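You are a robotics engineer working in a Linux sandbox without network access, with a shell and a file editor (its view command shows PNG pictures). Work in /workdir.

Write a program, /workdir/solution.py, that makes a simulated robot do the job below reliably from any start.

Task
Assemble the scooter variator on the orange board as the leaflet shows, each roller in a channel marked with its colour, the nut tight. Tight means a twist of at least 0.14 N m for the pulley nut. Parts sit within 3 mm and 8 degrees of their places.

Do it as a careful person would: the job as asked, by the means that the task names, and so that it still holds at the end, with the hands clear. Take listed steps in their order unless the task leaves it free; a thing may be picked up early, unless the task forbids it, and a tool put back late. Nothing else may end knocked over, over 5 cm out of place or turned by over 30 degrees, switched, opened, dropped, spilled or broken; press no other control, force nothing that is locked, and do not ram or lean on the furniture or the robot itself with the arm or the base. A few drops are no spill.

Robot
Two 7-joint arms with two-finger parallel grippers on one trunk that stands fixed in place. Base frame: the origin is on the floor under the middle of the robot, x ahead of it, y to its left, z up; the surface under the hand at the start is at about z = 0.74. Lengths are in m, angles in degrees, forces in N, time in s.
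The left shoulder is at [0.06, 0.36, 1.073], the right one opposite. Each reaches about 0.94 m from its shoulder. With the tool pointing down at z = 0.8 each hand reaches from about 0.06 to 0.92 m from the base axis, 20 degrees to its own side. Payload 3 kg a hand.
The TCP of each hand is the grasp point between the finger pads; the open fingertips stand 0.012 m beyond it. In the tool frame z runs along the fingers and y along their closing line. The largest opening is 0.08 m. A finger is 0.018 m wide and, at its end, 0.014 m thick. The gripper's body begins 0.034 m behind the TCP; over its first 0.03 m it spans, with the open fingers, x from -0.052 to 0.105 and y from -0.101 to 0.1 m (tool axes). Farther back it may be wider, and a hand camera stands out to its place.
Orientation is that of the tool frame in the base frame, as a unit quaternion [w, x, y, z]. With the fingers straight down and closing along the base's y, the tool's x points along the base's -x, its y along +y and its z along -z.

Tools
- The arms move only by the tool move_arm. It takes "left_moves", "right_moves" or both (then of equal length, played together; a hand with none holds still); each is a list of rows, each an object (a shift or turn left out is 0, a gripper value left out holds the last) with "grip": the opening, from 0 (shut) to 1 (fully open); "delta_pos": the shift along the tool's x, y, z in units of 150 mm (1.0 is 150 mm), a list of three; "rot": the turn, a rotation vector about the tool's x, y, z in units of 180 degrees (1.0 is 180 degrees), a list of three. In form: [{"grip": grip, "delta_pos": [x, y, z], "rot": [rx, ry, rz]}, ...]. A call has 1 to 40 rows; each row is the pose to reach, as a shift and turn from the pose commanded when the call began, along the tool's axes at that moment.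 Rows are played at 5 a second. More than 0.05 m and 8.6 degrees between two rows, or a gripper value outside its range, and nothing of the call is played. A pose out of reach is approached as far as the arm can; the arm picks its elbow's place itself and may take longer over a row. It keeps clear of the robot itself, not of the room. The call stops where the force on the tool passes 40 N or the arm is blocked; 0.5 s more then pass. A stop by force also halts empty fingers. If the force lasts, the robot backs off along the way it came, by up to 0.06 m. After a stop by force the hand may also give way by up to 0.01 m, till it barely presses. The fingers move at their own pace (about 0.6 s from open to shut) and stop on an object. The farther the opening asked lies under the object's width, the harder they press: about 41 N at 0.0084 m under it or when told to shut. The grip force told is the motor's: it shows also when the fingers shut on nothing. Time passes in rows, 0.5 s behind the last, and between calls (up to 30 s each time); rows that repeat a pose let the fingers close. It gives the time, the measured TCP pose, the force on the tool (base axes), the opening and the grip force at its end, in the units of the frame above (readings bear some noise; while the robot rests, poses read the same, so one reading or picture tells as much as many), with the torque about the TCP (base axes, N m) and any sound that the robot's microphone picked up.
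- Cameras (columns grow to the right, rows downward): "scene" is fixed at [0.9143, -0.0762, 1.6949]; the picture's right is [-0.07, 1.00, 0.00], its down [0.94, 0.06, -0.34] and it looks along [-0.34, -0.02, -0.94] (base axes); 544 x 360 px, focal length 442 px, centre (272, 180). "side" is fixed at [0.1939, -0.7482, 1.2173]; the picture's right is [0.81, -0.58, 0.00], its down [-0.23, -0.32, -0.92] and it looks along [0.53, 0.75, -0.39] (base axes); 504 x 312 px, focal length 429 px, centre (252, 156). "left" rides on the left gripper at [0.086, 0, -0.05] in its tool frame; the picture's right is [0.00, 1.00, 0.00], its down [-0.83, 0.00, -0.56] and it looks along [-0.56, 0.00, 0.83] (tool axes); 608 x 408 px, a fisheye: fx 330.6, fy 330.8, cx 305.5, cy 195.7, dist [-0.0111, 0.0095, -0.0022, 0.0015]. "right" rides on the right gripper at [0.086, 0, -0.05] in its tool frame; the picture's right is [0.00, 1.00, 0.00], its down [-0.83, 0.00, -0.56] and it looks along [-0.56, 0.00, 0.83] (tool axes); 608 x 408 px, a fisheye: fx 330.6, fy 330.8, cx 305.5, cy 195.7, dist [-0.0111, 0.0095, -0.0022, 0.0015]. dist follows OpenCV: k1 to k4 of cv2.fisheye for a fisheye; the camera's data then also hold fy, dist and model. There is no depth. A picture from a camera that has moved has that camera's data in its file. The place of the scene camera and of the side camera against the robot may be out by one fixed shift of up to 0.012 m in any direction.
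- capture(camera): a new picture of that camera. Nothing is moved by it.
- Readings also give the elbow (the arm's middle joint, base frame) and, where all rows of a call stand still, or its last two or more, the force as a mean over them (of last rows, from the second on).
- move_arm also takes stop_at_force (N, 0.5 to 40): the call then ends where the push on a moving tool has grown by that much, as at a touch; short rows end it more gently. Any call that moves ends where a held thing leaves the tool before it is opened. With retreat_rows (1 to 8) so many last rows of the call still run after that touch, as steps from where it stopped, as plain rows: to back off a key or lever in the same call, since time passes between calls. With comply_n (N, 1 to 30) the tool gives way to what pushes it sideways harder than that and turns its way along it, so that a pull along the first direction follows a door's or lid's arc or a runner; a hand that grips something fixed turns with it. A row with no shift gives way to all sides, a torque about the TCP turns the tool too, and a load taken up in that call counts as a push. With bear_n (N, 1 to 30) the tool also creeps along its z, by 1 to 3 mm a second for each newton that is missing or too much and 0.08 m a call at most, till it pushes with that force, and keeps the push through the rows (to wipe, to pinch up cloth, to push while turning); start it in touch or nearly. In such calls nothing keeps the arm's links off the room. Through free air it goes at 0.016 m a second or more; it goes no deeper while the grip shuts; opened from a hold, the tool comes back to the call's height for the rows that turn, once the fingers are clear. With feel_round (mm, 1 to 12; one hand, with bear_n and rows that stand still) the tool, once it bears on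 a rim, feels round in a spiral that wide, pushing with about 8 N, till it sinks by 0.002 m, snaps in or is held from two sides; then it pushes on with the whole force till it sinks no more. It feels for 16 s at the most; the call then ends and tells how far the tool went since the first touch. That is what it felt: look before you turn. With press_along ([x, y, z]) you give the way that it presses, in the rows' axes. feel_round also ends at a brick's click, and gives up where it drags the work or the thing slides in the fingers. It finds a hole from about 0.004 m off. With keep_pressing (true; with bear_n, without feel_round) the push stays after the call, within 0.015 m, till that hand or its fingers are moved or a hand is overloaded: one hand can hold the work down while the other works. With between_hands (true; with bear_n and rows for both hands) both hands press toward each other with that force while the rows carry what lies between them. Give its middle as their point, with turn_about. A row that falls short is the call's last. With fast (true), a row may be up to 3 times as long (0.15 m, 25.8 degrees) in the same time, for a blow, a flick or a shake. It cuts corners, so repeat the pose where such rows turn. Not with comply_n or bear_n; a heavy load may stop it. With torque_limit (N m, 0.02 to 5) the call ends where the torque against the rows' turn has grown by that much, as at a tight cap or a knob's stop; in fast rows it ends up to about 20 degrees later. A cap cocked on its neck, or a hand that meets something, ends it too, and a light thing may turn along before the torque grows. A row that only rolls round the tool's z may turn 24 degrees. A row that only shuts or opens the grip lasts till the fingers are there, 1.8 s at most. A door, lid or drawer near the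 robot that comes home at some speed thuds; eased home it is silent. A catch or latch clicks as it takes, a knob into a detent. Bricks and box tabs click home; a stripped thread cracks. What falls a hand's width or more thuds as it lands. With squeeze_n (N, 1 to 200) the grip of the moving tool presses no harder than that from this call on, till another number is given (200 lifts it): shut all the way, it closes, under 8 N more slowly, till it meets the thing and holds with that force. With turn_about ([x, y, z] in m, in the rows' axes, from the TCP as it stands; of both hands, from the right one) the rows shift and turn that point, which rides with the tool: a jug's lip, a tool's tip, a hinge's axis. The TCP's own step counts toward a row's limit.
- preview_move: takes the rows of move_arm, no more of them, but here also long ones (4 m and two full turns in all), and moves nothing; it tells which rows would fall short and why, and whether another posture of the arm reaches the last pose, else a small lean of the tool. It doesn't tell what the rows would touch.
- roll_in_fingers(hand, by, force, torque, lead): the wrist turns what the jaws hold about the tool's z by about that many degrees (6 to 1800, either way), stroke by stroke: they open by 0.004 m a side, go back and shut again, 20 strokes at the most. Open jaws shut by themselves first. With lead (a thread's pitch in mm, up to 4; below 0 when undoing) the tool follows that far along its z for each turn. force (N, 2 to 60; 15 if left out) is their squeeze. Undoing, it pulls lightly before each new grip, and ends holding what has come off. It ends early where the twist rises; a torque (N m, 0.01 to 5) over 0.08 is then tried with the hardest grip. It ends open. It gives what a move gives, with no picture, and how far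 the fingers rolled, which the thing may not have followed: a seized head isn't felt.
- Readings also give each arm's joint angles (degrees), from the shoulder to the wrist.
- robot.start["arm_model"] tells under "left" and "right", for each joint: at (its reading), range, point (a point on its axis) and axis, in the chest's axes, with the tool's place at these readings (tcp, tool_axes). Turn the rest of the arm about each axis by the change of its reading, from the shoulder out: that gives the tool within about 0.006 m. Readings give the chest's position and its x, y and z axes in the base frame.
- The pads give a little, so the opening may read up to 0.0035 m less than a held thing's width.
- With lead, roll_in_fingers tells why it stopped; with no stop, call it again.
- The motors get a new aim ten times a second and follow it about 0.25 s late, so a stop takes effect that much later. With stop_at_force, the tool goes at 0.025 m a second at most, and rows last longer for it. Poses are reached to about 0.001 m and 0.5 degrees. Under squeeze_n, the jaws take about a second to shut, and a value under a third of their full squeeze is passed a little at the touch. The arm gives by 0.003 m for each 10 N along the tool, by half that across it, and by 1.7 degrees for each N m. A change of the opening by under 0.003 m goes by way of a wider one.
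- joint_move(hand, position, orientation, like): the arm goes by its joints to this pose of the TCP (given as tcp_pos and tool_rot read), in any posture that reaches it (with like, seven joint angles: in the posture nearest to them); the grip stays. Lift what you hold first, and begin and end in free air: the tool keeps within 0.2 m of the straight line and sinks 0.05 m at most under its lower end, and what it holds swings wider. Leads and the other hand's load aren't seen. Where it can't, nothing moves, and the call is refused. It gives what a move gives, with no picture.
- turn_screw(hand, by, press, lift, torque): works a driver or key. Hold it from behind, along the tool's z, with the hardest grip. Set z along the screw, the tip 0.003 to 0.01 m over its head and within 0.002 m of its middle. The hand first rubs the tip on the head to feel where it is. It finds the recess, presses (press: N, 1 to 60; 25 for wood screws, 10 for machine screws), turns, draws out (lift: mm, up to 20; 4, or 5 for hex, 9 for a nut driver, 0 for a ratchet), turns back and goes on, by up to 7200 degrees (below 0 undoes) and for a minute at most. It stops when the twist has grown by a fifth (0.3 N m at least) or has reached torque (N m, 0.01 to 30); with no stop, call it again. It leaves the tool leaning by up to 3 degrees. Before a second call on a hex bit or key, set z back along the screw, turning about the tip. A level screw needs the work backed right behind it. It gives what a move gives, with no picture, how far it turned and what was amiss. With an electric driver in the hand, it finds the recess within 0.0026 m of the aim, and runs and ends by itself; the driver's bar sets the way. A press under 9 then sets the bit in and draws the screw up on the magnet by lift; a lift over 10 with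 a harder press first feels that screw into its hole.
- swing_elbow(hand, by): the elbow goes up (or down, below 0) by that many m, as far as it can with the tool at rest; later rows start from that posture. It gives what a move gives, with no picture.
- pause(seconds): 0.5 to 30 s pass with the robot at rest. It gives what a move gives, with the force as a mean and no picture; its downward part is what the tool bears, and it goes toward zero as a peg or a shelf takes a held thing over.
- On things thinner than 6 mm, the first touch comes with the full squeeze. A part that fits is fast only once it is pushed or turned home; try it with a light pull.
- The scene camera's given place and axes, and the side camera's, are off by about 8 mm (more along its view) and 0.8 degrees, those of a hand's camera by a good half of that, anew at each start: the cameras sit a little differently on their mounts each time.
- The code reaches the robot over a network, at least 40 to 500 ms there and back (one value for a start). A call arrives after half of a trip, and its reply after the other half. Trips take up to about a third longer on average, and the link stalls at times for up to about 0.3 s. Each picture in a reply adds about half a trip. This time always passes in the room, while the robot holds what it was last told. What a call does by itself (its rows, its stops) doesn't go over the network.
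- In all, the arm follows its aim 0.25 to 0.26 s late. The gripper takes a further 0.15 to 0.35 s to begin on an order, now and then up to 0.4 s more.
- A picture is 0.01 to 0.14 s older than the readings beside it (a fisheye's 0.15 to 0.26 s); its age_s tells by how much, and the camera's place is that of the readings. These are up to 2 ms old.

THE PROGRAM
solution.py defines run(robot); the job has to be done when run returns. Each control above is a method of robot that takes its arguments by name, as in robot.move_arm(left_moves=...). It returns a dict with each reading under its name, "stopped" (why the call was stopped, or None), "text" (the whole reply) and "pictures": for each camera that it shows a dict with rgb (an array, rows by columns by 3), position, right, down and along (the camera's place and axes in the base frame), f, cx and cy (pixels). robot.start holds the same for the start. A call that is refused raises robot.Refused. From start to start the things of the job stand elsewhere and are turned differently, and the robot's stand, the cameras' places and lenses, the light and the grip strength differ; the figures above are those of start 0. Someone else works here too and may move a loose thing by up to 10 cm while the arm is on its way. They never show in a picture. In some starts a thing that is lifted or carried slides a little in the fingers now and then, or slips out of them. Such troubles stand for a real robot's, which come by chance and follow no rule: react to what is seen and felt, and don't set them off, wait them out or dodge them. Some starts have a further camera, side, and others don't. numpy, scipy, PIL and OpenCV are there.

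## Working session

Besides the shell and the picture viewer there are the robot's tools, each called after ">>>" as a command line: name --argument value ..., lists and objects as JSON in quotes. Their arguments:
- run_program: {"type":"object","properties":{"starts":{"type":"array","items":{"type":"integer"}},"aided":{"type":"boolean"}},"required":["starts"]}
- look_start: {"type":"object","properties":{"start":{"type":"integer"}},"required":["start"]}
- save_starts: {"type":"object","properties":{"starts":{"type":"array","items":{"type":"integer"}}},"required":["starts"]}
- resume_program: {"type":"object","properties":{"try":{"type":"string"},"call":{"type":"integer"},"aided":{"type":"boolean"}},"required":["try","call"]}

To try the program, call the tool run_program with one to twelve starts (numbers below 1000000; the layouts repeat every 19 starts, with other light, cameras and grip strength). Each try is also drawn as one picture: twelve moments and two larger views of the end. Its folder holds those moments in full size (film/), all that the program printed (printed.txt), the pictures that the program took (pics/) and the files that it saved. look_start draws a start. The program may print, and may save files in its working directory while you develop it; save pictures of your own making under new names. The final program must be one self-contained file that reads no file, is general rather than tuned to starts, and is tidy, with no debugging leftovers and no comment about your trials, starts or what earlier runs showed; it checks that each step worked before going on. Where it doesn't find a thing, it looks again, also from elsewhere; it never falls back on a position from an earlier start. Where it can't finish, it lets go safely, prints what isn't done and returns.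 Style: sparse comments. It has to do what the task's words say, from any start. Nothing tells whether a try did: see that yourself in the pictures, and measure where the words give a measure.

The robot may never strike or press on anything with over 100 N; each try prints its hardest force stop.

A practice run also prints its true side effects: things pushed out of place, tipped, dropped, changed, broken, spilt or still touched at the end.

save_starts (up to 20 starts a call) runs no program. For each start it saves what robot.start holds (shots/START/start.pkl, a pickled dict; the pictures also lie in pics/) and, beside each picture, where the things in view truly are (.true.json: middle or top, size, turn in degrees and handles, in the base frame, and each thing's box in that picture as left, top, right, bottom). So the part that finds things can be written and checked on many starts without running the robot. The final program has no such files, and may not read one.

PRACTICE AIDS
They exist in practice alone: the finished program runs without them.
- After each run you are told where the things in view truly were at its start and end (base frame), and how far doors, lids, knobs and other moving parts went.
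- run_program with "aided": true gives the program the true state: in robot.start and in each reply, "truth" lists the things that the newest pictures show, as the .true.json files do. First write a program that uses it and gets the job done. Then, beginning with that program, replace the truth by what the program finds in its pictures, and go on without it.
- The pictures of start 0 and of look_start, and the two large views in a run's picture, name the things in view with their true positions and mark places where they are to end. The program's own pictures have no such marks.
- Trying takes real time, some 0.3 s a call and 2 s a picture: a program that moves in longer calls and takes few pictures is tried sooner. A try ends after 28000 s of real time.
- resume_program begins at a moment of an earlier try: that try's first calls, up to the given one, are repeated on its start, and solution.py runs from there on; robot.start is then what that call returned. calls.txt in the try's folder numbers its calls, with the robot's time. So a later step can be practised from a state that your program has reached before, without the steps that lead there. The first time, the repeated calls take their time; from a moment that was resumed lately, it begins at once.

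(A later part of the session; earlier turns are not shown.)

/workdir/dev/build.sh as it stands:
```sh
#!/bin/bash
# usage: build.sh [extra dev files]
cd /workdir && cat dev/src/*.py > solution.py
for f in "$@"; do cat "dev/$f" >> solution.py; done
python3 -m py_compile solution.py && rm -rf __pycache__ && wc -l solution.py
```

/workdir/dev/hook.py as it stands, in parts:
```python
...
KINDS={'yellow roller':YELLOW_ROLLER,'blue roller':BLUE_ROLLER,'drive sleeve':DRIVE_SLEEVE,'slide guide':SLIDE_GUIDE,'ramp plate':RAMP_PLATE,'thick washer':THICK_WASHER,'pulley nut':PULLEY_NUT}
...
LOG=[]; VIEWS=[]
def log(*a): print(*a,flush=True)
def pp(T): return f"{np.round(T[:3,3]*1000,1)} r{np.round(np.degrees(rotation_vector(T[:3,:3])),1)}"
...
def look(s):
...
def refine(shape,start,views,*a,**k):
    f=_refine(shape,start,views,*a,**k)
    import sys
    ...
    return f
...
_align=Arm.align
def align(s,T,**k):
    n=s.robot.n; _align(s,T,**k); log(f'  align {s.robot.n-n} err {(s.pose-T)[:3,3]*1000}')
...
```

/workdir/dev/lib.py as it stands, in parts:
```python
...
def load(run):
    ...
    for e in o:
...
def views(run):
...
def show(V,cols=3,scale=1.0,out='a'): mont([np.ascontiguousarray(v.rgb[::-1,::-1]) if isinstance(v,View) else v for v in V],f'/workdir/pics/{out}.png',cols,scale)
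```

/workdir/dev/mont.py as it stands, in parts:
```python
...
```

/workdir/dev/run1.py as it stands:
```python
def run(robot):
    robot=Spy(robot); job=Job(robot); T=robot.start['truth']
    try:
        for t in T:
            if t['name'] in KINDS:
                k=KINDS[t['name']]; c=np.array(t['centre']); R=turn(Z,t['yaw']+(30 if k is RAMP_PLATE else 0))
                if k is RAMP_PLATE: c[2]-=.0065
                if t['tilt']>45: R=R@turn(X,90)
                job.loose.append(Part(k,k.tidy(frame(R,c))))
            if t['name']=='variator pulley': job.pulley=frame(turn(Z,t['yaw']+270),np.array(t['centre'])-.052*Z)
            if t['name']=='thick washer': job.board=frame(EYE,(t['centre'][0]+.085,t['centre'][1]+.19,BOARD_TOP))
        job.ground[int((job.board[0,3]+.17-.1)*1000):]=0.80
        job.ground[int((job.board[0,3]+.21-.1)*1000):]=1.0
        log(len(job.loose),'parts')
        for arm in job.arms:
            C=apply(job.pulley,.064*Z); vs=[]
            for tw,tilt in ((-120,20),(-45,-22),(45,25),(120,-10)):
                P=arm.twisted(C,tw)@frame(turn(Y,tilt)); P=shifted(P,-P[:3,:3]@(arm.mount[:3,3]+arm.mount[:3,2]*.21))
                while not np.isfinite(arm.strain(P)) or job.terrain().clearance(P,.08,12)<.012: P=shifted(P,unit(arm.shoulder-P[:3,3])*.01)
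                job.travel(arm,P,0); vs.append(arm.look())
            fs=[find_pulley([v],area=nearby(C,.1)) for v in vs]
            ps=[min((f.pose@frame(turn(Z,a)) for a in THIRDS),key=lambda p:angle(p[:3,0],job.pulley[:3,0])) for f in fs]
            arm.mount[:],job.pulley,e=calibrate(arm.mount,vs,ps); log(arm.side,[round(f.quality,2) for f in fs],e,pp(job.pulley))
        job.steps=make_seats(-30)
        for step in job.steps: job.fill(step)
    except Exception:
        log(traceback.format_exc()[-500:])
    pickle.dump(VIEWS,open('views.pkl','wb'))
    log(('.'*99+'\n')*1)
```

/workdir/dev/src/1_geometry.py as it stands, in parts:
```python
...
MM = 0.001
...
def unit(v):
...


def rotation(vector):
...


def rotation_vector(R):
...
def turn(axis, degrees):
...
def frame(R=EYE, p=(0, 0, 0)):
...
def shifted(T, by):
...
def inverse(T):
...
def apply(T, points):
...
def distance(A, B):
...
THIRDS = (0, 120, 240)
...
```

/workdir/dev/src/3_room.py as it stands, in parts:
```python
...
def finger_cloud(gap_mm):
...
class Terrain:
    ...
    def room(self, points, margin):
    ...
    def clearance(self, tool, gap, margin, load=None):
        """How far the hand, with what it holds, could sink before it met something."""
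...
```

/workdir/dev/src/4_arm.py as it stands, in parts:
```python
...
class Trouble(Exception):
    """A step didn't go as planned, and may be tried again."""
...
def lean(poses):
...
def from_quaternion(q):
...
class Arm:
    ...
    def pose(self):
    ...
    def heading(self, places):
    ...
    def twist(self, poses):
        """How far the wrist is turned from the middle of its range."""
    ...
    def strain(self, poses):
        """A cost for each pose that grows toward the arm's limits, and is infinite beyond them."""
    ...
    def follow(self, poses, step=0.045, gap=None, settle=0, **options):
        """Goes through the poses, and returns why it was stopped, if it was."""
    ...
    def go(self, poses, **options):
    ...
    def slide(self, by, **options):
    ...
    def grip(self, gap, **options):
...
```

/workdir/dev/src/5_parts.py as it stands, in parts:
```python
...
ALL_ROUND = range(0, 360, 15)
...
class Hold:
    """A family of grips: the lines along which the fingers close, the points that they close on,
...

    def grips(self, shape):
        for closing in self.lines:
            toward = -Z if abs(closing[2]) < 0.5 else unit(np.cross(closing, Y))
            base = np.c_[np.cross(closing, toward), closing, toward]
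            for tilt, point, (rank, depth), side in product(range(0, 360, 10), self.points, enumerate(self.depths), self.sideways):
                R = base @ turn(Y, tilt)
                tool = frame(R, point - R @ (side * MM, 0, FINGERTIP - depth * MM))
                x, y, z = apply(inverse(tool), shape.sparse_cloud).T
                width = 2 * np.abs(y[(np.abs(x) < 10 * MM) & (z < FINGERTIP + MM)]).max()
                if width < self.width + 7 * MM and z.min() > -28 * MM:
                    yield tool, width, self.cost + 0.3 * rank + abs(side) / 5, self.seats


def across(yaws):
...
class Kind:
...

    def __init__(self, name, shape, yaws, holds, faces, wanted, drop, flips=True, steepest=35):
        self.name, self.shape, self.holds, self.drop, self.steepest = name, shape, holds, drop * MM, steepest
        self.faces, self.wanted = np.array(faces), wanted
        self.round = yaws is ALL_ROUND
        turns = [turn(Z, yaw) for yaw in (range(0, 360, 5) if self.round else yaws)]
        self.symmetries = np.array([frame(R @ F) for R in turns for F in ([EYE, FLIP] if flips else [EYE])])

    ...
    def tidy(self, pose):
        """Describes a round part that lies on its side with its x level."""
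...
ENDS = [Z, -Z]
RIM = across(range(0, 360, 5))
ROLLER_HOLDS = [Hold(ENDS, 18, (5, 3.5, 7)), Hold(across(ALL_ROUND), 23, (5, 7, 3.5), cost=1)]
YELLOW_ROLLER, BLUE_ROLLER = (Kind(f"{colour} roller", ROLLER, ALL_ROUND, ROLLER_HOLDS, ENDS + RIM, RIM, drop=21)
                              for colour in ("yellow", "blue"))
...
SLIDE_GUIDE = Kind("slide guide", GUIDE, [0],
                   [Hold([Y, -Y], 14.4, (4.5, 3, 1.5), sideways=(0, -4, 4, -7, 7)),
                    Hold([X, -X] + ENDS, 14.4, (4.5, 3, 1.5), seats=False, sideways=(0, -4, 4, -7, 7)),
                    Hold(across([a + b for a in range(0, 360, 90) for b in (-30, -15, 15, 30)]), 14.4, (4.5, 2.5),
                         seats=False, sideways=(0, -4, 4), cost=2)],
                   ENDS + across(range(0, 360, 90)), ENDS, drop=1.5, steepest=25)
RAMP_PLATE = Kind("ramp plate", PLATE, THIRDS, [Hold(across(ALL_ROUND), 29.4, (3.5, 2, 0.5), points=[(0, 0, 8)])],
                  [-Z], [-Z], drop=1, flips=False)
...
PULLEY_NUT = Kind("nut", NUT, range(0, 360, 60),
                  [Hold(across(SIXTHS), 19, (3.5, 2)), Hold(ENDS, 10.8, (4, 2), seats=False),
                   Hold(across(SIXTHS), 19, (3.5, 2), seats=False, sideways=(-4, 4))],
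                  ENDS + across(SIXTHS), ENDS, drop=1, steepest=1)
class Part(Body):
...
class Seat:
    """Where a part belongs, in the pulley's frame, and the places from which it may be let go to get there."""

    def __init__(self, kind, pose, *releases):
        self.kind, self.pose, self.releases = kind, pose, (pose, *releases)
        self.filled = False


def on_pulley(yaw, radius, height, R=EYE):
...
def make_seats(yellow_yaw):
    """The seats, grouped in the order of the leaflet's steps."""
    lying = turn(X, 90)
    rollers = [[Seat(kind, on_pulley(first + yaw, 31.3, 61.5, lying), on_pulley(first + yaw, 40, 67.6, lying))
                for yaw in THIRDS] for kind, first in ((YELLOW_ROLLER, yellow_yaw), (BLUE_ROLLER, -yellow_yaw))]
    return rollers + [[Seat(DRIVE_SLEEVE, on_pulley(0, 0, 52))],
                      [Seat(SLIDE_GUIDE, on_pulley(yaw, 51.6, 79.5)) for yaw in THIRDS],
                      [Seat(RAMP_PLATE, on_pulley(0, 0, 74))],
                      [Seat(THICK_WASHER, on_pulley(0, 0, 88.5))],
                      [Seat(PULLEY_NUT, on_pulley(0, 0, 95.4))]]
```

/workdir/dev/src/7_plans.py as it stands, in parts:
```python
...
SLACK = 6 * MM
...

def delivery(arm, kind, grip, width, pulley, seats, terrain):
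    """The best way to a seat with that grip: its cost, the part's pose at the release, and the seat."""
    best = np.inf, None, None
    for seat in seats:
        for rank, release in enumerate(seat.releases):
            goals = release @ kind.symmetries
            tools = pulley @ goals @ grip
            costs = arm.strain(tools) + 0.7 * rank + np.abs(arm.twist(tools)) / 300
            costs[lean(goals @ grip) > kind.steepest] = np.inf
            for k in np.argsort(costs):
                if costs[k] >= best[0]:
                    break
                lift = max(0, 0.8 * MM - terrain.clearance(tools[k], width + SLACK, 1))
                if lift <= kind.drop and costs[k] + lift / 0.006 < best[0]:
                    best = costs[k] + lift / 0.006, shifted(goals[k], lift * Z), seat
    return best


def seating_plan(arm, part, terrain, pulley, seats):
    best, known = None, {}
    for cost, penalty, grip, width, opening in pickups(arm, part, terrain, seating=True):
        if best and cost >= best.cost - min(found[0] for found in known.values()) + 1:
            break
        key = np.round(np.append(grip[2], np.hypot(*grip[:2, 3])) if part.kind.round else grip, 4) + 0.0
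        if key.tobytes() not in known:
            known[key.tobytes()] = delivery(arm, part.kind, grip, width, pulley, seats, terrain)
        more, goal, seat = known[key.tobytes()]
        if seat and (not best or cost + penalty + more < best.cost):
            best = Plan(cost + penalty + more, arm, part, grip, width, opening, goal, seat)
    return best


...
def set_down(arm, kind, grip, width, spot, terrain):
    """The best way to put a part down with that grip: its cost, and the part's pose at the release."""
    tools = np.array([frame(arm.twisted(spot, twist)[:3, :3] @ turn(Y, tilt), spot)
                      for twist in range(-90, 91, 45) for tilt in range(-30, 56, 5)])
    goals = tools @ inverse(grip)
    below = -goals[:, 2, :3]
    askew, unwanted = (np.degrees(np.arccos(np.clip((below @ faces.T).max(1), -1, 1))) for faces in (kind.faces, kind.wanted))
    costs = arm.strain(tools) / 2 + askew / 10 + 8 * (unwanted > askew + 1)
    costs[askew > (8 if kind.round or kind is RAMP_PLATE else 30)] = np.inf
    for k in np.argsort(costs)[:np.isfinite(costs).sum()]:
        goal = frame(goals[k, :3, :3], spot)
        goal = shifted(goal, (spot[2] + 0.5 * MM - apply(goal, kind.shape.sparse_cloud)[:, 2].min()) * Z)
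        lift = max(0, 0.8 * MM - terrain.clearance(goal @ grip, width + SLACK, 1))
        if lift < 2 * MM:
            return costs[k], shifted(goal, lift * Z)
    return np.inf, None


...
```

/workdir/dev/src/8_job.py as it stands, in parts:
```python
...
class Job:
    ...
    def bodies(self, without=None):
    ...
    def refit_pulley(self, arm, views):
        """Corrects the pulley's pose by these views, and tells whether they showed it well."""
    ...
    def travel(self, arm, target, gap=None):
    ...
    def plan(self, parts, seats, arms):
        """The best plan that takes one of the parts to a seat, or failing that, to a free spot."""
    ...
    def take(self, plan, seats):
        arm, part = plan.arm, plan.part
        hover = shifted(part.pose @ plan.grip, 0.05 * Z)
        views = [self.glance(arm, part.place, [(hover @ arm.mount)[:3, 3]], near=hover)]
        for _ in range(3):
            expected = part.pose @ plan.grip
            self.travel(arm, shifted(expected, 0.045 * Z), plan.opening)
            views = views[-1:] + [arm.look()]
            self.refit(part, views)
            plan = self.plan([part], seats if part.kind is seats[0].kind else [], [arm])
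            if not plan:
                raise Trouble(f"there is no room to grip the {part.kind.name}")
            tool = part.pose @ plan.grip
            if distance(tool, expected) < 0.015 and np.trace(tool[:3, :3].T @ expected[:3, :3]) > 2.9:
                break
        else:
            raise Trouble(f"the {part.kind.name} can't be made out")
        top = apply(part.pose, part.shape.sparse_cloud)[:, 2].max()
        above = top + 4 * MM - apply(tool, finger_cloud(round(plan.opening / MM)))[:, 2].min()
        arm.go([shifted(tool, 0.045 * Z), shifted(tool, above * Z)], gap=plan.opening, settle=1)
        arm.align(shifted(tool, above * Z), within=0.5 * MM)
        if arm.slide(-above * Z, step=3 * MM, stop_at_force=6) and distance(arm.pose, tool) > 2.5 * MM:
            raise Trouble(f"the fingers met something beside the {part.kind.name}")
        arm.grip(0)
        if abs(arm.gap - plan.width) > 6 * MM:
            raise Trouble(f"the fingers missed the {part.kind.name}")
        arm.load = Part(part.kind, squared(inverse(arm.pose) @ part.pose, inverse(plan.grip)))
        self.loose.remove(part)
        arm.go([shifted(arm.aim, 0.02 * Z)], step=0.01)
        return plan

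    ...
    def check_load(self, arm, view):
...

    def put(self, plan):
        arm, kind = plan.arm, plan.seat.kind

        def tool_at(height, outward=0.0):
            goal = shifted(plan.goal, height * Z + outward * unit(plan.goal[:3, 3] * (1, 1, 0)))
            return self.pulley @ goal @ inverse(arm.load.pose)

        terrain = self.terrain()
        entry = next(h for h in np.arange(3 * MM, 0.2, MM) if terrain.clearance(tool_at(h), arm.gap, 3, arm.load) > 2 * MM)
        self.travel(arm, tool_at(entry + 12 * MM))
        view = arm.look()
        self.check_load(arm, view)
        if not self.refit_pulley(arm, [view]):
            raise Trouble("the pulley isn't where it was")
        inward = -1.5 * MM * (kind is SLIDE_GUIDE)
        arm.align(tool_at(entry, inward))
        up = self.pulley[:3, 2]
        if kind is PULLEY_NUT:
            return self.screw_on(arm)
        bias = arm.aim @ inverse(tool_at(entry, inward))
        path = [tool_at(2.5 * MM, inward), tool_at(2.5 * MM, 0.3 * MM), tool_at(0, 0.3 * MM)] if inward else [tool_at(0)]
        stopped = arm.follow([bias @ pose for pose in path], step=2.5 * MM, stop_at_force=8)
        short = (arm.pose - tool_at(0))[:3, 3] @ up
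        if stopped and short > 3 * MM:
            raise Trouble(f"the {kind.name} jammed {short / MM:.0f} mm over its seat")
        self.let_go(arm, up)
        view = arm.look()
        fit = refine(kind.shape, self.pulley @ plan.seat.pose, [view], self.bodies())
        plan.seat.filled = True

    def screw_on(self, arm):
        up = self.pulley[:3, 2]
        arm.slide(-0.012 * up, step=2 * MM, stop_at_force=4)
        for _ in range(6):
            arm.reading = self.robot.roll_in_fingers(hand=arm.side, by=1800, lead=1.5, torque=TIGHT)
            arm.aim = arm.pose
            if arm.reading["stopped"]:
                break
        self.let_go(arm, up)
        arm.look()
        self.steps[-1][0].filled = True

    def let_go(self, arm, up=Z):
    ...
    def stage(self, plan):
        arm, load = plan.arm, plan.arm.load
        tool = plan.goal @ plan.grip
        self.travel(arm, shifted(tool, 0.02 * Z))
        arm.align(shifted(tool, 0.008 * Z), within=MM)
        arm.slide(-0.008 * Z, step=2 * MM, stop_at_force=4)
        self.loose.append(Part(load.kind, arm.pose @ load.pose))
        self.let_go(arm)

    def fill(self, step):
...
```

```bash
cd /workdir/dev
python3 - <<'EOF'
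s=open('src/5_parts.py').read()
s=s.replace('''ROLLER_HOLDS = [Hold(ENDS, 18, (5, 3.5, 7)), Hold(across(ALL_ROUND), 23, (5, 7, 3.5), cost=1)]''',
'''ROLLER_HOLDS = [Hold(ENDS, 18, (-6,)), Hold(ENDS, 18, (3, -2, -6), seats=False, sideways=(0, -7, 7)),
                Hold(across(ALL_ROUND), 23, (5, 7, 3.5), seats=False, sideways=(0, -5, 5))]''')
s=s.replace("ENDS + RIM, RIM, drop=21)","ENDS + RIM, RIM, drop=9)")
s=s.replace(''', on_pulley(first + yaw, 40, 67.6, lying))
                for yaw in THIRDS] for kind''',''') for yaw in THIRDS]
               for kind''')
s=s.replace('''    """Where a part belongs, in the pulley's frame, and the places from which it may be let go to get there."""

    def __init__(self, kind, pose, *releases):
        self.kind, self.pose, self.releases = kind, pose, (pose, *releases)
        self.filled = False''','''    """Where a part belongs, in the pulley's frame."""

    def __init__(self, kind, pose):
        self.kind, self.pose, self.filled = kind, pose, False''')
open('src/5_parts.py','w').write(s)

s=open('src/7_plans.py').read()
a=s.index('def delivery'); b=s.index('def seating_plan')
s=s[:a]+'''def release_height(tool, width, terrain):
    """How far over the tool's pose the fingers have room to open."""
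    return max(0, 0.8 * MM - terrain.clearance(tool, width + SLACK, 1))


def delivery(arm, kind, grip, width, pulley, seats, terrain):
    """The best way to a seat with that grip: its cost, the part's pose in the seat, and the seat."""
    best = np.inf, None, None
    for seat in seats:
        goals = seat.pose @ kind.symmetries
        tools = pulley @ goals @ grip
        costs = arm.strain(tools) + np.abs(arm.twist(tools)) / 300
        costs[lean(goals @ grip) > kind.steepest] = np.inf
        for k in np.argsort(costs):
            if costs[k] >= best[0]:
                break
            lift = release_height(tools[k], width, terrain)
            if lift <= kind.drop and costs[k] + lift / 0.006 < best[0]:
                best = costs[k] + lift / 0.006, goals[k], seat
    return best


'''+s[b:]
s=s.replace("lift = max(0, 0.8 * MM - terrain.clearance(goal @ grip, width + SLACK, 1))","lift = release_height(goal @ grip, width, terrain)")
open('src/7_plans.py','w').write(s)

s=open('src/4_arm.py').read()
a=s.index('    def align'); b=s.index('    def grip')
s=s[:a]+'''    def align(self, target, within):
        """Creeps onto the target, till the error along each of its axes is within so many mm."""
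        for gain in (1, 0.7, 0.6, 0.6, 0.5, 0.5, 0.5, 0.5):
            here = self.pose
            shift = (target - here)[:3, 3]
            spin = rotation_vector(target[:3, :3] @ here[:3, :3].T)
            if (np.abs(shift @ target[:3, :3]) < np.array(within) * MM).all() and np.linalg.norm(spin) < 0.006:
                break
            self.go([frame(rotation(spin * gain) @ self.aim[:3, :3], self.aim[:3, 3] + shift * gain)])

    def force(self):
        self.reading = self.robot.pause(seconds=0.5)
        return np.array(self.reading[self.side + "_contact_force"])

'''+s[b:]
open('src/4_arm.py','w').write(s)

s=open('src/8_job.py').read()
s=s.replace("views = views[-1:] + [arm.look()]","views.append(arm.look())")
a=s.index("        top = apply(part.pose"); b=s.index("        arm.grip(0)")
s=s[:a]+'''        top = apply(part.pose, part.shape.sparse_cloud)[:, 2].max()
        above = shifted(tool, (top + 3 * MM - apply(tool, finger_cloud(round(plan.opening / MM)))[:, 2].min()) * Z)
        arm.go([shifted(tool, 0.045 * Z), above], gap=plan.opening)
        arm.align(above, within=(1, np.clip((plan.opening - plan.width) / MM / 8, 0.4, 1), 1.5))
        stopped = arm.slide((tool - arm.pose)[2, 3] * Z, step=3 * MM, stop_at_force=5)
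        if stopped and distance(arm.pose, tool) > 2.5 * MM:
            raise Trouble(f"the fingers met something beside the {part.kind.name}")
        if not stopped:
            arm.align(tool, within=(0.9, 1, 0.8))
'''+s[b:]
a=s.index("    def put(self, plan):"); b=s.index("    def screw_on")
s=s[:a]+'''    def put(self, plan):
        arm, kind = plan.arm, plan.seat.kind

        def tool_at(height, outward=0.0, aside=0.0):
            """The tool's pose with the part so far over its seat, outward of it, and to the side, round the shaft."""
            goal = shifted(plan.goal, height * Z + outward * unit(plan.goal[:3, 3] * (1, 1, 0)))
            return self.pulley @ frame(turn(Z, np.degrees(aside / 0.045))) @ goal @ inverse(arm.load.pose)

        terrain = self.terrain()
        release = release_height(tool_at(0), arm.gap, terrain)
        entry = next(h for h in np.arange(release + 3 * MM, 0.2, MM / 2)
                     if terrain.room(apply(tool_at(h) @ arm.load.pose, kind.shape.sparse_cloud), 3) > 2 * MM)
        inward = -1.5 * MM * (kind is SLIDE_GUIDE)
        self.travel(arm, tool_at(entry + 12 * MM))
        for aside in np.array([0, 0, 0.7, -0.7, 1.4, -1.4]) * MM:
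            view = arm.look()
            self.check_load(arm, view)
            if not self.refit_pulley(arm, [view]):
                raise Trouble("the pulley isn't where it was")
            up, free = self.pulley[:3, 2], arm.force()
            arm.align(tool_at(entry, inward, aside), within=kind.within)
            if kind is PULLEY_NUT:
                return self.screw_on(arm)
            heights = [(2.5 * MM, inward), (2.5 * MM, 0.3 * MM), (release, 0.3 * MM)] if inward else [(release, 0)]
            path = [tool_at(height, outward, aside) for height, outward in heights]
            bias = (arm.aim - tool_at(entry, inward, aside))[:3, 3]
            arm.follow([shifted(pose, bias - up * (bias @ up)) for pose in path], step=2.5 * MM, stop_at_force=6)
            push, short = (arm.force() - free) @ up, (arm.pose - path[-1])[:3, 3] @ up
            log(f"  entry {entry*1000:.1f} release {release*1000:.1f} push {push:.1f} short {short*1000:.1f} F {arm.force()-free} part at {(inverse(self.pulley@plan.goal)@arm.pose@arm.load.pose)[:3,3]*1000} tool err {(inverse(path[-1])@arm.pose)[:3,3]*1000}")
            if short < 1.8 * MM:
                break
            arm.go([tool_at(entry + 12 * MM)], step=0.01)
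        else:
            raise Trouble(f"the {kind.name} jams over its seat")
        self.let_go(arm, up)
        view = arm.look()
        fit = refine(kind.shape, self.pulley @ plan.seat.pose, [view], self.bodies())
        plan.seat.filled = True

'''+s[b:]
s=s.replace("arm.align(shifted(tool, 0.008 * Z), within=MM)","arm.align(shifted(tool, 0.008 * Z), within=1)")
open('src/8_job.py','w').write(s)
s=open('src/5_parts.py').read()
s=s.replace("flips=True, steepest=35):","flips=True, steepest=35, within=(0.5, 0.5, 1.2)):").replace("        self.faces, self.wanted = np.array(faces), wanted","        self.faces, self.wanted, self.within = np.array(faces), np.array(wanted), within")
s=s.replace("RIM, drop=9)","RIM, drop=9, within=(1, 0.3, 1.2))").replace("drop=1.5, steepest=25)","drop=1.5, steepest=25, within=(0.8, 0.3, 1.2))")
open('src/5_parts.py','w').write(s)
r=open('run1.py').read()
r=r.replace("        for step in job.steps: job.fill(step)","""        for step in job.steps:
            for k in range(3):
                try: job.fill(step); break
                except Trouble as e:
                    log('TROUBLE',e)
                    if 'where it was' not in str(e) or 'pulley' in str(e): raise
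                    kind=step[0].kind; job.loose=[p for p in job.loose if p.kind is not kind]
                    for t in robot.capture(camera='scene')['truth']+robot.start['truth'][:0]:
                        if KINDS.get(t['name']) is kind and t['centre'][2]<.79: job.loose.append(part_of(t))""")
r=r.replace("""                k=KINDS[t['name']]; c=np.array(t['centre']); R=turn(Z,t['yaw']+(30 if k is RAMP_PLATE else 0))
                if k is RAMP_PLATE: c[2]-=.0065
                if t['tilt']>45: R=R@turn(X,90)
                job.loose.append(Part(k,k.tidy(frame(R,c))))""","                job.loose.append(part_of(t))")
r='''def part_of(t):
    k=KINDS[t['name']]; c=np.array(t['centre']); R=turn(Z,t['yaw']+(30 if k is RAMP_PLATE else 0))
    if k is RAMP_PLATE: c[2]-=.0065
    if t['tilt']>45: R=R@turn(X,90)
    return Part(k,k.tidy(frame(R,c)))
'''+r.replace("    log(('.'*99+'\\n')*1)\n","    log(('.'*99+'\\n')*1)\n")
open('run1.py','w').write(r)
EOF
sed -i 's/def align(s,T,\*\*k):/def align(s,T,**k):/; s/log(f.  align {s.robot.n-n} err {(s.pose-T)\[:3,3\]\*1000}.)/log(f"  align {s.robot.n-n} err {(inverse(T)@s.pose)[:3,3]*1000}")/' hook.py
sed -i "s/^def log(\*a): print(\*a,flush=True)/LOGF=open('log.txt','w')\ndef log(*a): print(*a,file=LOGF,flush=True)/" hook.py
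./build.sh hook.py run1.py
```

```text
1342 solution.py
```

>>> run_program --starts '[1,2]' --aided true

```text
start 1: the program ran to its end; ended at 926 s after 532 calls; force stops 0; side effects: va washer is still touched; picture: runs/011_start1/film.png
truly, at the start (base frame, m): variator pulley middle [0.731, -0.062, 0.804], turned 47.0 degrees; yellow roller middle [0.611, 0.189, 0.763], turned -178.0 degrees; blue roller middle [0.681, 0.191, 0.763], turned -178.0 degrees; yellow roller middle [0.613, 0.131, 0.763], turned -178.0 degrees; blue roller middle [0.683, 0.134, 0.763], turned -178.0 degrees; yellow roller middle [0.615, 0.073, 0.763], turned -178.0 degrees; blue roller middle [0.685, 0.076, 0.763], turned -178.0 degrees; slide guide middle [0.51, 0.16, 0.747], turned 63.0 degrees; slide guide middle [0.66, 0.283, 0.747], turned 51.0 degrees; slide guide middle [0.649, 0.069, 0.759], turned 162.0 degrees; drive sleeve middle [0.588, -0.069, 0.774], turned -97.0 degrees; ramp plate middle [0.741, -0.227, 0.767], turned -88.0 degrees; thick washer middle [0.612, -0.246, 0.762], turned -88.0 degrees; pulley nut middle [0.543, -0.386, 0.745], turned -103.0 degrees; orange t-shirt middle [0.808, 0.348, 0.784]; orange job board middle [0.69, -0.053, 0.753], turned -88.0 degrees
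truly, at the end (base frame, m): variator pulley middle [0.731, -0.062, 0.804], turned 47.0 degrees; yellow roller middle [0.701, -0.054, 0.813], turned -13.0 degrees; blue roller middle [0.722, -0.032, 0.814], turned 108.0 degrees; yellow roller middle [0.752, -0.04, 0.813], turned 47.0 degrees; blue roller middle [0.71, -0.084, 0.813], turned 46.0 degrees; yellow roller middle [0.74, -0.092, 0.813], turned 107.0 degrees; blue roller middle [0.76, -0.069, 0.813], turned -13.0 degrees; slide guide middle [0.768, -0.097, 0.831], turned -43.0 degrees; slide guide middle [0.66, 0.059, 0.759], turned -1.0 degrees; slide guide middle [0.682, -0.077, 0.831], turned -163.0 degrees; drive sleeve middle [0.731, -0.062, 0.803], turned -53.0 degrees; ramp plate middle [0.731, -0.062, 0.832], turned -73.0 degrees; thick washer middle [0.731, -0.062, 0.872], turned -7.0 degrees; pulley nut middle [0.543, -0.386, 0.745], turned -103.0 degrees; orange job board middle [0.69, -0.053, 0.753], turned -88.0 degrees; variator leaflet middle [0.957, -0.004, 0.873], turned -88.0 degrees
truly, parts that move: green flat box left front ear turns from 90 (shut) to 0 (open) degrees: -0 at the start, -0 to -0 on the way, -0 at the end
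the yellow roller has slid in the fingers

start 2: the program ran to its end; ended at 439 s after 295 calls; force stops 0; side effects: none; picture: runs/011_start2/film.png
truly, at the start (base frame, m): variator pulley middle [0.648, 0.056, 0.804], turned 137.0 degrees; yellow roller middle [0.56, 0.29, 0.763], turned -180.0 degrees; blue roller middle [0.63, 0.29, 0.763], turned -180.0 degrees; yellow roller middle [0.56, 0.232, 0.763], turned -180.0 degrees; blue roller middle [0.63, 0.232, 0.763], turned -180.0 degrees; yellow roller middle [0.56, 0.174, 0.763], turned -180.0 degrees; blue roller middle [0.63, 0.174, 0.763], turned -180.0 degrees; slide guide middle [0.532, 0.134, 0.759], turned 9.0 degrees; slide guide middle [0.538, 0.353, 0.747], turned 89.0 degrees; slide guide middle [0.673, 0.174, 0.759], turned -56.0 degrees; drive sleeve middle [0.453, 0.178, 0.762], turned 116.0 degrees; ramp plate middle [0.675, -0.13, 0.767], turned -90.0 degrees; thick washer middle [0.545, -0.145, 0.762], turned -90.0 degrees; pulley nut middle [0.592, -0.127, 0.757], turned -88.0 degrees; orange job board middle [0.63, 0.045, 0.753], turned -90.0 degrees; orange t-shirt middle [0.758, 0.448, 0.784]
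truly, at the end (base frame, m): variator pulley middle [0.648, 0.056, 0.804], turned 137.0 degrees; yellow roller middle [0.625, 0.078, 0.813], turned -43.0 degrees; blue roller middle [0.655, 0.086, 0.813], turned 78.0 degrees; yellow roller middle [0.641, 0.027, 0.813], turned -103.0 degrees; blue roller middle [0.671, 0.035, 0.814], turned -41.0 degrees; yellow roller middle [0.678, 0.065, 0.814], turned 18.0 degrees; blue roller middle [0.618, 0.047, 0.813], turned 17.0 degrees; slide guide middle [0.532, 0.134, 0.759], turned 9.0 degrees; slide guide middle [0.538, 0.353, 0.747], turned 89.0 degrees; slide guide middle [0.673, 0.174, 0.759], turned -56.0 degrees; drive sleeve middle [0.453, 0.178, 0.762], turned 116.0 degrees; ramp plate middle [0.675, -0.13, 0.767], turned -90.0 degrees; thick washer middle [0.545, -0.145, 0.762], turned -90.0 degrees; pulley nut middle [0.592, -0.127, 0.757], turned -88.0 degrees; orange job board middle [0.63, 0.045, 0.753], turned -90.0 degrees; spark plug carton middle [0.515, -0.48, 0.751], turned -90.0 degrees
truly, parts that move: green flat box left front ear turns from 90 (shut) to 0 (open) degrees: -0 at the start, -0 to -0 on the way, -0 at the end
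```

```bash
cd /workdir && sed -i 's/; the commanded pose now lies on the row.s line, as far along as the tool got//; s/the force on the tool changed by as much as was asked/force/' runs/011_*/log.txt; grep -E "entry" runs/011_start[12]/log.txt | cut -d: -f2- | head -6;  awk '/TAKE drive/{f=1} f' runs/011_start1/log.txt | grep -v "stopped=None" | cut -c1-200; tail -22 runs/011_start2/log.txt | cut -c1-200
```

```text
  entry 12.3 release 6.3 push 0.7 short 1.0 F [ 0.9 -0.6  0.8] part at [0.52 7.3  0.63] tool err [ 0.1  -0.59 -0.98]
  entry 12.4 release 4.4 push 0.8 short 1.3 F [ 3.8 -0.1 -0.1] part at [0.27 5.67 0.55] tool err [ 1.   -0.5  -1.12]
  entry 12.5 release 5.5 push 0.2 short 1.8 F [0.1 0.6 0.3] part at [1.13 7.12 0.32] tool err [ 0.18 -0.23 -1.75]
  entry 12.2 release 5.7 push 2.0 short 1.8 F [-0.9 -0.7  2.2] part at [-0.06  7.53 -0.38] tool err [ 0.45 -0.33 -1.89]
  entry 12.2 release 5.7 push 2.3 short 1.9 F [-0.2 -0.5  1.8] part at [-1.15  7.49 -0.31] tool err [-0.66 -0.25 -1.84]
  entry 12.2 release 5.7 push 1.4 short 1.6 F [ 0.8 -2.3  3. ] part at [-0.43  7.27 -0.79] tool err [ 0.08 -0.39 -1.62]
TAKE drive sleeve #265 t=476.3,390.4
  identify drive sleeve v40 q=0.66 n=192 at [588.31 -69.03 774.08] d=[-0.   0.3  0.1] r[ 0.1  0.1 -0. ]
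  align 2 err [-0.58  0.28  0.68]
  align 0 err [ 0.43 -0.05 -0.22]
  right cost 1.8 width 24.0 open 38.0 gap 23.2 lean 0 seat=True goal [ 0.  0. 52.] load [-0.18  0.   22.92]
  check_load v41 q=0.59 n=79 d=[-0.1  0.2  0.5] r[0.8 0.6 0. ]
  refit_pulley v41 q=0.68 n=469 d=[-0.2  0.3 -0.1] r[-0.   0.   0.4]
  align 5 err [0.13 0.08 0.43]
  #288 move_arm t=525.2 stopped=stopped in row 25 (right hand): force F=[-0.5, -0.5, -1.3] gap=0.0232
  entry 76.4 release 10.9 push 0.5 short 8.6 F [-0.2 -0.6  0.8] part at [ 0.04  0.04 19.45] tool err [ 0.27 -0.25 -8.57]
  check_load v42 q=0.60 n=79 d=[ 0.   0.1 -0.1] r[-0.2 -0.1  0. ]
  refit_pulley v42 q=0.70 n=467 d=[-0.1 -0.2 -0.1] r[-0.   0.1 -0. ]
  align 1 err [-0.13  0.26  0.14]
  #296 move_arm t=540.6 stopped=stopped in row 24 (right hand): force F=[0.2, -1.0, -0.9] gap=0.0232
  entry 76.4 release 10.9 push 0.2 short 12.8 F [-0.8 -0.6 -0.7] part at [-0.01  0.43 23.64] tool err [ -0.19  -0.13 -12.76]
  check_load v43 q=0.58 n=79 d=[-0.   0.  -0.1] r[-0.2 -0.1  0. ]
  refit_pulley v43 q=0.69 n=466 d=[0.1 0.  0.1] r[-0. -0. -0.]
  align 2 err [ 0.26 -0.2   0.31]
  entry 76.4 release 10.9 push -0.8 short -0.3 F [ 0.4  0.7 -0.8] part at [-0.29 -0.29 10.47] tool err [0.15 0.42 0.41]
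  put v44 q=0.78 n=48 d=[ 0.1  0.9 -1.5] r[ 1.   0.6 -0. ]
TAKE slide guide #312 t=484.8,566.4
  identify slide guide v46 q=0.77 n=150 at [494.47  79.85 747.39] d=[-0.4  0.1 -0.9] r[-1.5  1.3 -0.5]
  align 1 err [-0.27  0.15  0.38]
  align 3 err [0.23 0.05 0.29]
  right cost 0.3 width 14.4 open 28.4 gap 14.3 lean 2 seat=True goal [-25.8  -44.69  79.5 ] load [-0.33  0.    7.41]
  check_load v47 q=0.74 n=54 d=[-0.1  0.2  0.2] r[ 0.  -0.   0.3]
  refit_pulley v47 q=0.66 n=330 d=[ 0.4  0.3 -0.3] r[ 0.2 -0.2 -0.4]
  align 3 err [ 0.02  0.12 -0.08]
  entry 19.0 release 0.0 push -0.0 short 0.4 F [0.8 0.2 1.1] part at [0.2  0.51 0.38] tool err [-0.08 -0.52 -0.38]
  put v48 q=0.80 n=76 d=[-0.  -0.   0.7] r[-0.2  1.2 -0.5]
TAKE slide guide #341 t=484.8,611.7
  identify slide guide v50 q=0.89 n=115 at [510.02 160.42 747.2 ] d=[0.4 0.2 0.2] r[ 1.  -1.  -0.3]
  align 2 err [ 0.3   0.27 -0.03]
  align 1 err [-0.58  0.49  0.62]
  right cost 0.4 width 14.4 open 28.4 gap 14.3 lean 1 seat=True goal [51.6  0.  79.5] load [0.4  0.   7.19]
  check_load v51 q=0.61 n=28 d=[0.  0.  0.6] r[0.  0.4 0.1]
  refit_pulley v51 q=0.57 n=343 d=[-0.1 -0.2  0.3] r[-0.2 -0.1 -0.2]
  align 6 err [0.4  0.21 0.21]
  entry 19.0 release 0.0 push 2.7 short 1.4 F [-1.3  0.7  4.2] part at [-0.38  0.36  1.39] tool err [ 0.68  0.34 -1.39]
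  put v52 q=0.83 n=57 d=[ 0.  -0.2 -0.1] r[-0.5 -0.5 -0.7]
TAKE slide guide #372 t=484.8,665.0
  identify slide guide v54 q=0.35 n=148 at [660.06 283.01 747.27] d=[ 0.  -0.   0.3] r[-0.5 -0.7  0.1]
TROUBLE the slide guide isn't where it was
TAKE slide guide #380 t=682.7,671.2
  identify slide guide v56 q=0.73 n=148 at [610.68 256.27 747.58] d=[0.  0.4 0.6] r[ 0.4  0.5 -0.6]
  align 8 err [-0.    0.12  0.61]
  align 2 err [0.86 0.7  0.61]
  left cost 3.2 width 14.4 open 23.4 gap 14.4 lean 0 seat=True goal [-25.8   44.69  79.5 ] load [-7.88  0.    6.97]
  check_load v57 q=0.75 n=54 d=[-0.   0.  -0.1] r[ 0.2  0.1 -0. ]
  refit_pulley v57 q=0.75 n=217 d=[ 0.2 -0.5  0.2] r[-0.  -0.   0.2]
  align 8 err [ 33.69 -25.26  -8.61]
  entry 19.0 release 0.0 push -1.1 short 0.2 F [ 0.1 -0.1 -0.9] part at [34.73 25.57  0.29] tool err [ 34.46 -25.6   -0.22]
  put v58 q=0.48 n=59 d=[2.6 0.7 0.8] r[-3.8 -4.6  3.1]
TAKE ramp plate #420 t=744.6,671.2
  identify ramp plate v60 q=0.76 n=390 at [ 740.68 -226.64  761.11] d=[-0.5 -0.1  0.6] r[ 0.2 -0.1  0.1]
  align 8 err [ 0.72 -0.02 -0.2 ]
  align 2 err [-0.71  0.28  0.11]
  right cost 0.0 width 29.4 open 43.4 gap 29.9 lean 0 seat=True goal [ 0.  0. 74.] load [ 0.64  0.   16.29]
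  check_load v61 q=0.68 n=162 d=[ 0.1 -0.1 -0.2] r[-0.3  0.2 -0. ]
  refit_pulley v61 q=0.74 n=156 d=[-0.2  0.4 -0.6] r[-0.   0.   0.1]
  align 6 err [ 0.39 -0.15  0.38]
  entry 32.5 release 0.0 push 1.8 short -0.1 F [ 0.3 -0.5  1.1] part at [-0.15 -0.47 -0.07] tool err [0.29 0.38 0.07]
  put v62 q=0.72 n=169 d=[ 0.  -0.7  0.2] r[ 0.2  0.3 -0.1]
TAKE washer #459 t=751.5,806.6
  identify washer v64 q=0.86 n=157 at [ 611.89 -246.46  762.17] d=[ 0.5 -0.1  0.2] r[ 0.1 -0.2 -0. ]
  identify washer v65 q=0.82 n=257 at [ 611.66 -246.4   762.52] d=[-0.1 -0.2  0.3] r[-0.3  0.3  0. ]
  identify washer v66 q=0.82 n=342 at [ 611.64 -246.39  762.47] d=[-0. -0. -0.] r[ 0.1 -0.  -0. ]
  align 2 err [ 0.52  0.18 -1.16]
  align 0 err [-0.56  0.43 -0.23]
  right cost 0.0 width 28.8 open 42.8 gap 27.6 lean 1 seat=True goal [ 0.   0.  88.5] load [0.55 0.   8.33]
  check_load v67 q=0.68 n=70 d=[0.1 0.  0.4] r[-0.8  0.2 -0. ]
  refit_pulley v67 q=0.78 n=181 d=[ 0.  -0.2  0.4] r[0.  0.2 0.2]
  align 1 err [ 0.08  0.13 -0.9 ]
  entry 19.5 release 0.0 push 3.2 short 2.4 F [-1.1  0.   2.5] part at [-0.49 -0.2   2.4 ] tool err [ 0.27  0.44 -2.4 ]
  check_load v68 q=0.65 n=70 d=[-0.  0. -0.] r[-0.1  0.1 -0. ]
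  refit_pulley v68 q=0.77 n=171 d=[0.1 0.2 0. ] r[-0.1 -0.   0.1]
  align 1 err [ 0.31 -0.47 -0.27]
  entry 19.5 release 0.0 push 3.8 short 2.2 F [-1.5 -0.2  4.2] part at [0.53 0.84 2.17] tool err [-0.99 -0.32 -2.16]
  check_load v69 q=0.66 n=70 d=[ 0. -0.  0.] r[ 0. -0.  0.]
  refit_pulley v69 q=0.76 n=177 d=[-0.2 -0.1 -0. ] r[-0.   0.  -0.2]
  align 2 err [ 0.04  0.1  -0.48]
  entry 19.5 release 0.0 push 4.8 short 2.4 F [1. 0. 5.] part at [ 0.78 -0.06  2.38] tool err [-0.17 -0.76 -2.38]
  check_load v70 q=0.67 n=70 d=[-0.  0.  0.] r[-0. -0.  0.]
  refit_pulley v70 q=0.75 n=176 d=[-0.1  0.   0. ] r[ 0.  -0.   0.1]
  align 2 err [ 0.31 -0.34  0.64]
  #511 move_arm t=897.1 stopped=stopped in row 8 (right hand): force F=[-0.1, 0.2, 0.2] gap=0.0276
  entry 19.5 release 0.0 push -0.6 short 2.6 F [ 0.7 -0.1 -0.1] part at [0.78 0.01 2.56] tool err [-0.27 -0.71 -2.55]
  check_load v71 q=0.67 n=70 d=[ 0.  0. -0.] r[-0.1  0.  -0. ]
  refit_pulley v71 q=0.79 n=172 d=[ 0.2  0.2 -0.2] r[ 0.  0. -0.]
  align 2 err [ 0.04  0.28 -0.02]
  #520 move_arm t=909.4 stopped=stopped in row 8 (right hand): force F=[0.8, -0.1, 0.7] gap=0.0276
  entry 19.5 release 0.0 push -1.4 short 2.6 F [ 0.1 -0.3 -2.3] part at [-0.15 -0.61  2.61] tool err [ 0.61 -0.02 -2.63]
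  check_load v72 q=0.70 n=70 d=[ 0.  0. -0.] r[ 0.1 -0.1  0. ]
  refit_pulley v72 q=0.77 n=178 d=[0.  0.  0.1] r[ 0.  -0.1  0.1]
  align 2 err [ 0.38 -0.08 -0.42]
  entry 19.5 release 0.0 push 4.0 short 2.7 F [-0.5 -0.4  4.2] part at [-0.35 -0.01  2.72] tool err [ 0.06  0.34 -2.72]
TROUBLE the washer jams over its seat
Traceback (most recent call last):
  File "solution.py", line 1332, in run
    try: job.fill(step); break
         ~~~~~~~~^^^^^^
  File "solution.py", line 1244, in fill
    self.put(plan)
    ~~~~~~~~^^^^^^
  File "solution.py", line 1204, in put
    raise Trouble(f"the {kind.name} jams over its seat")
<run_path>.Trouble: the washer jams over its seat

...................................................................................................

  #275 move_arm t=393.7 stopped=None F=[-0.6, -2.0, 0.6] gap=0.0168
  entry 12.1 release 5.6 push 0.1 short 0.6 F [ 0.7 -1.5  1.1] part at [0.36 6.17 0.09] tool err [ 0.32  0.06 -0.56]
  put v37 q=0.86 n=23 d=[-2.1  2.6  0.2] r[-0.6 -0.9 -0. ]
TAKE drive sleeve #282 t=400.8,140.0
  identify drive sleeve v39 q=0.67 n=195 at [452.86 178.02 762.93] d=[0.1 0.1 0.9] r[-0.6 -0.2 -0. ]
  identify drive sleeve v40 q=0.60 n=294 at [452.82 177.98 762.69] d=[-0.   0.1 -0.2] r[ 0.4  0.1 -1. ]
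  identify drive sleeve v41 q=0.60 n=395 at [452.67 177.98 762.56] d=[ 0.1  0.1 -0.1] r[ 0.3 -0.   0.1]
TROUBLE the drive sleeve can't be made out
Traceback (most recent call last):
  File "solution.py", line 1332, in run
    try: job.fill(step); break
         ~~~~~~~~^^^^^^
  File "solution.py", line 1242, in fill
    plan = self.take(self.choose(seats), seats)
  File "solution.py", line 1296, in take
    p=_take(s,part,seats); a=p.arm
  File "solution.py", line 1143, in take
    raise Trouble(f"the {part.kind.name} can't be made out")
<run_path>.Trouble: the drive sleeve can't be made out

...................................................................................................
```

```bash
cd /workdir/dev
python3 - <<'EOF'
from lib import *
V=views('011_start1')
class R: start=pickle.load(open('/workdir/shots/1/start.pkl','rb'))
a=Arm(R,'left')
for n in (56,57,58): T=V[n].tool; print(T[:3,3],a.twist(T),lean(T),a.strain(T),a.heading(T[:3,3]))
show([V[10],V[57],V[58],V[61],V[62],V[67]],3,0.85)
EOF
grep -n "check_load" ../runs/011_start1/log.txt | head -12
```

```text
[0.61 0.26 0.8 ] -74.59435887814473 0.3624515858260206 0.00021019384330847547 -9.838680779218041
[0.73 0.03 0.87] -36.326909335979735 0.4133878596586492 0.00027342323602105455 -26.171579008124564
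[0.73 0.04 0.89] -32.13730391665382 0.36243200624775296 0.00021017113464443397 -25.775770643553383
10:  check_load v10 q=0.66 n=16 d=[ 0.  -0.1  0. ] r[-0.   0.1  0. ]
23:  check_load v15 q=0.36 n=24 d=[-0.  -0.1 -0.3] r[-0.  -0.1  0. ]
35:  check_load v19 q=0.70 n=22 d=[ 0.2  0.8 -0.2] r[-0.  -0.3 -0. ]
47:  check_load v23 q=0.79 n=24 d=[-0.1  0.7  0.1] r[-0.1 -0.4 -0. ]
52:  check_load v24 q=0.81 n=24 d=[ 0.  -0.2  0. ] r[-0.   0.1  0. ]
57:  check_load v25 q=0.78 n=24 d=[-0.1  0.2 -0.1] r[-0.  -0.3 -0. ]
69:  check_load v29 q=0.69 n=22 d=[ 0.1  0.3 -0.2] r[-0.  -0.5  0. ]
97:  check_load v37 q=0.72 n=11 d=[-0.   0.6  0.1] r[ 0.  -0.1  0. ]
109:  check_load v41 q=0.59 n=79 d=[-0.1  0.2  0.5] r[0.8 0.6 0. ]
114:  check_load v42 q=0.60 n=79 d=[ 0.   0.1 -0.1] r[-0.2 -0.1  0. ]
119:  check_load v43 q=0.58 n=79 d=[-0.   0.  -0.1] r[-0.2 -0.1  0. ]
131:  check_load v47 q=0.74 n=54 d=[-0.1  0.2  0.2] r[ 0.  -0.   0.3]
```

View /workdir/pics/a.png

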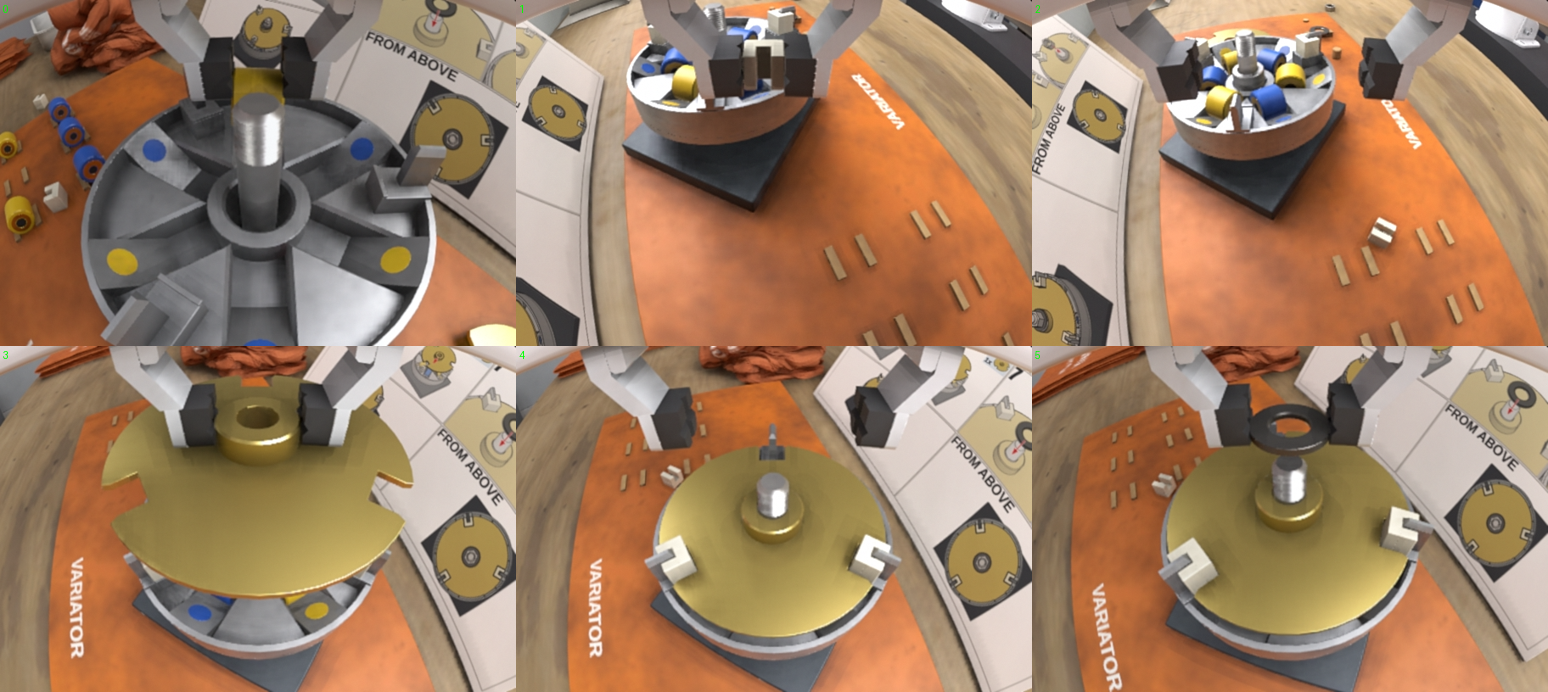

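```bash
cd /workdir/dev && sed -n '392,408p' ../runs/011_start1/calls.txt | tr '\n' ';'; cat > run2.py <<'EOF'
def run(robot):
    print(robot.start['text'][:900])
    r=robot.pause(seconds=0.5)
    T=frame(from_quaternion(r['left_tool_rot']),r['left_tcp_pos'])
    rows=[{'delta_pos':(T[:3,:3].T@np.array([.013,-.04,0])/.15).tolist()}]
    p=robot.preview_move(left_moves=rows); print({k:v for k,v in p.items() if k!='pictures'})
    r=robot.move_arm(left_moves=rows); print(r['text'])
EOF
./build.sh hook.py run2.py
```

```text
392 706.4 s move_arm;393 707.4 s move_arm;394 708.5 s move_arm;395 709.6 s move_arm;396 711.5 s move_arm;397 712.5 s move_arm;398 713.6 s move_arm;399 715.5 s move_arm;400 716.8 s move_arm;401 720.3 s move_arm;402 721.8 s pause;403 722.2 s capture;404 723.9 s pause;405 725.0 s move_arm;406 726.0 s move_arm;407 727.1 s move_arm;408 728.2 s move_arm;1310 solution.py
```

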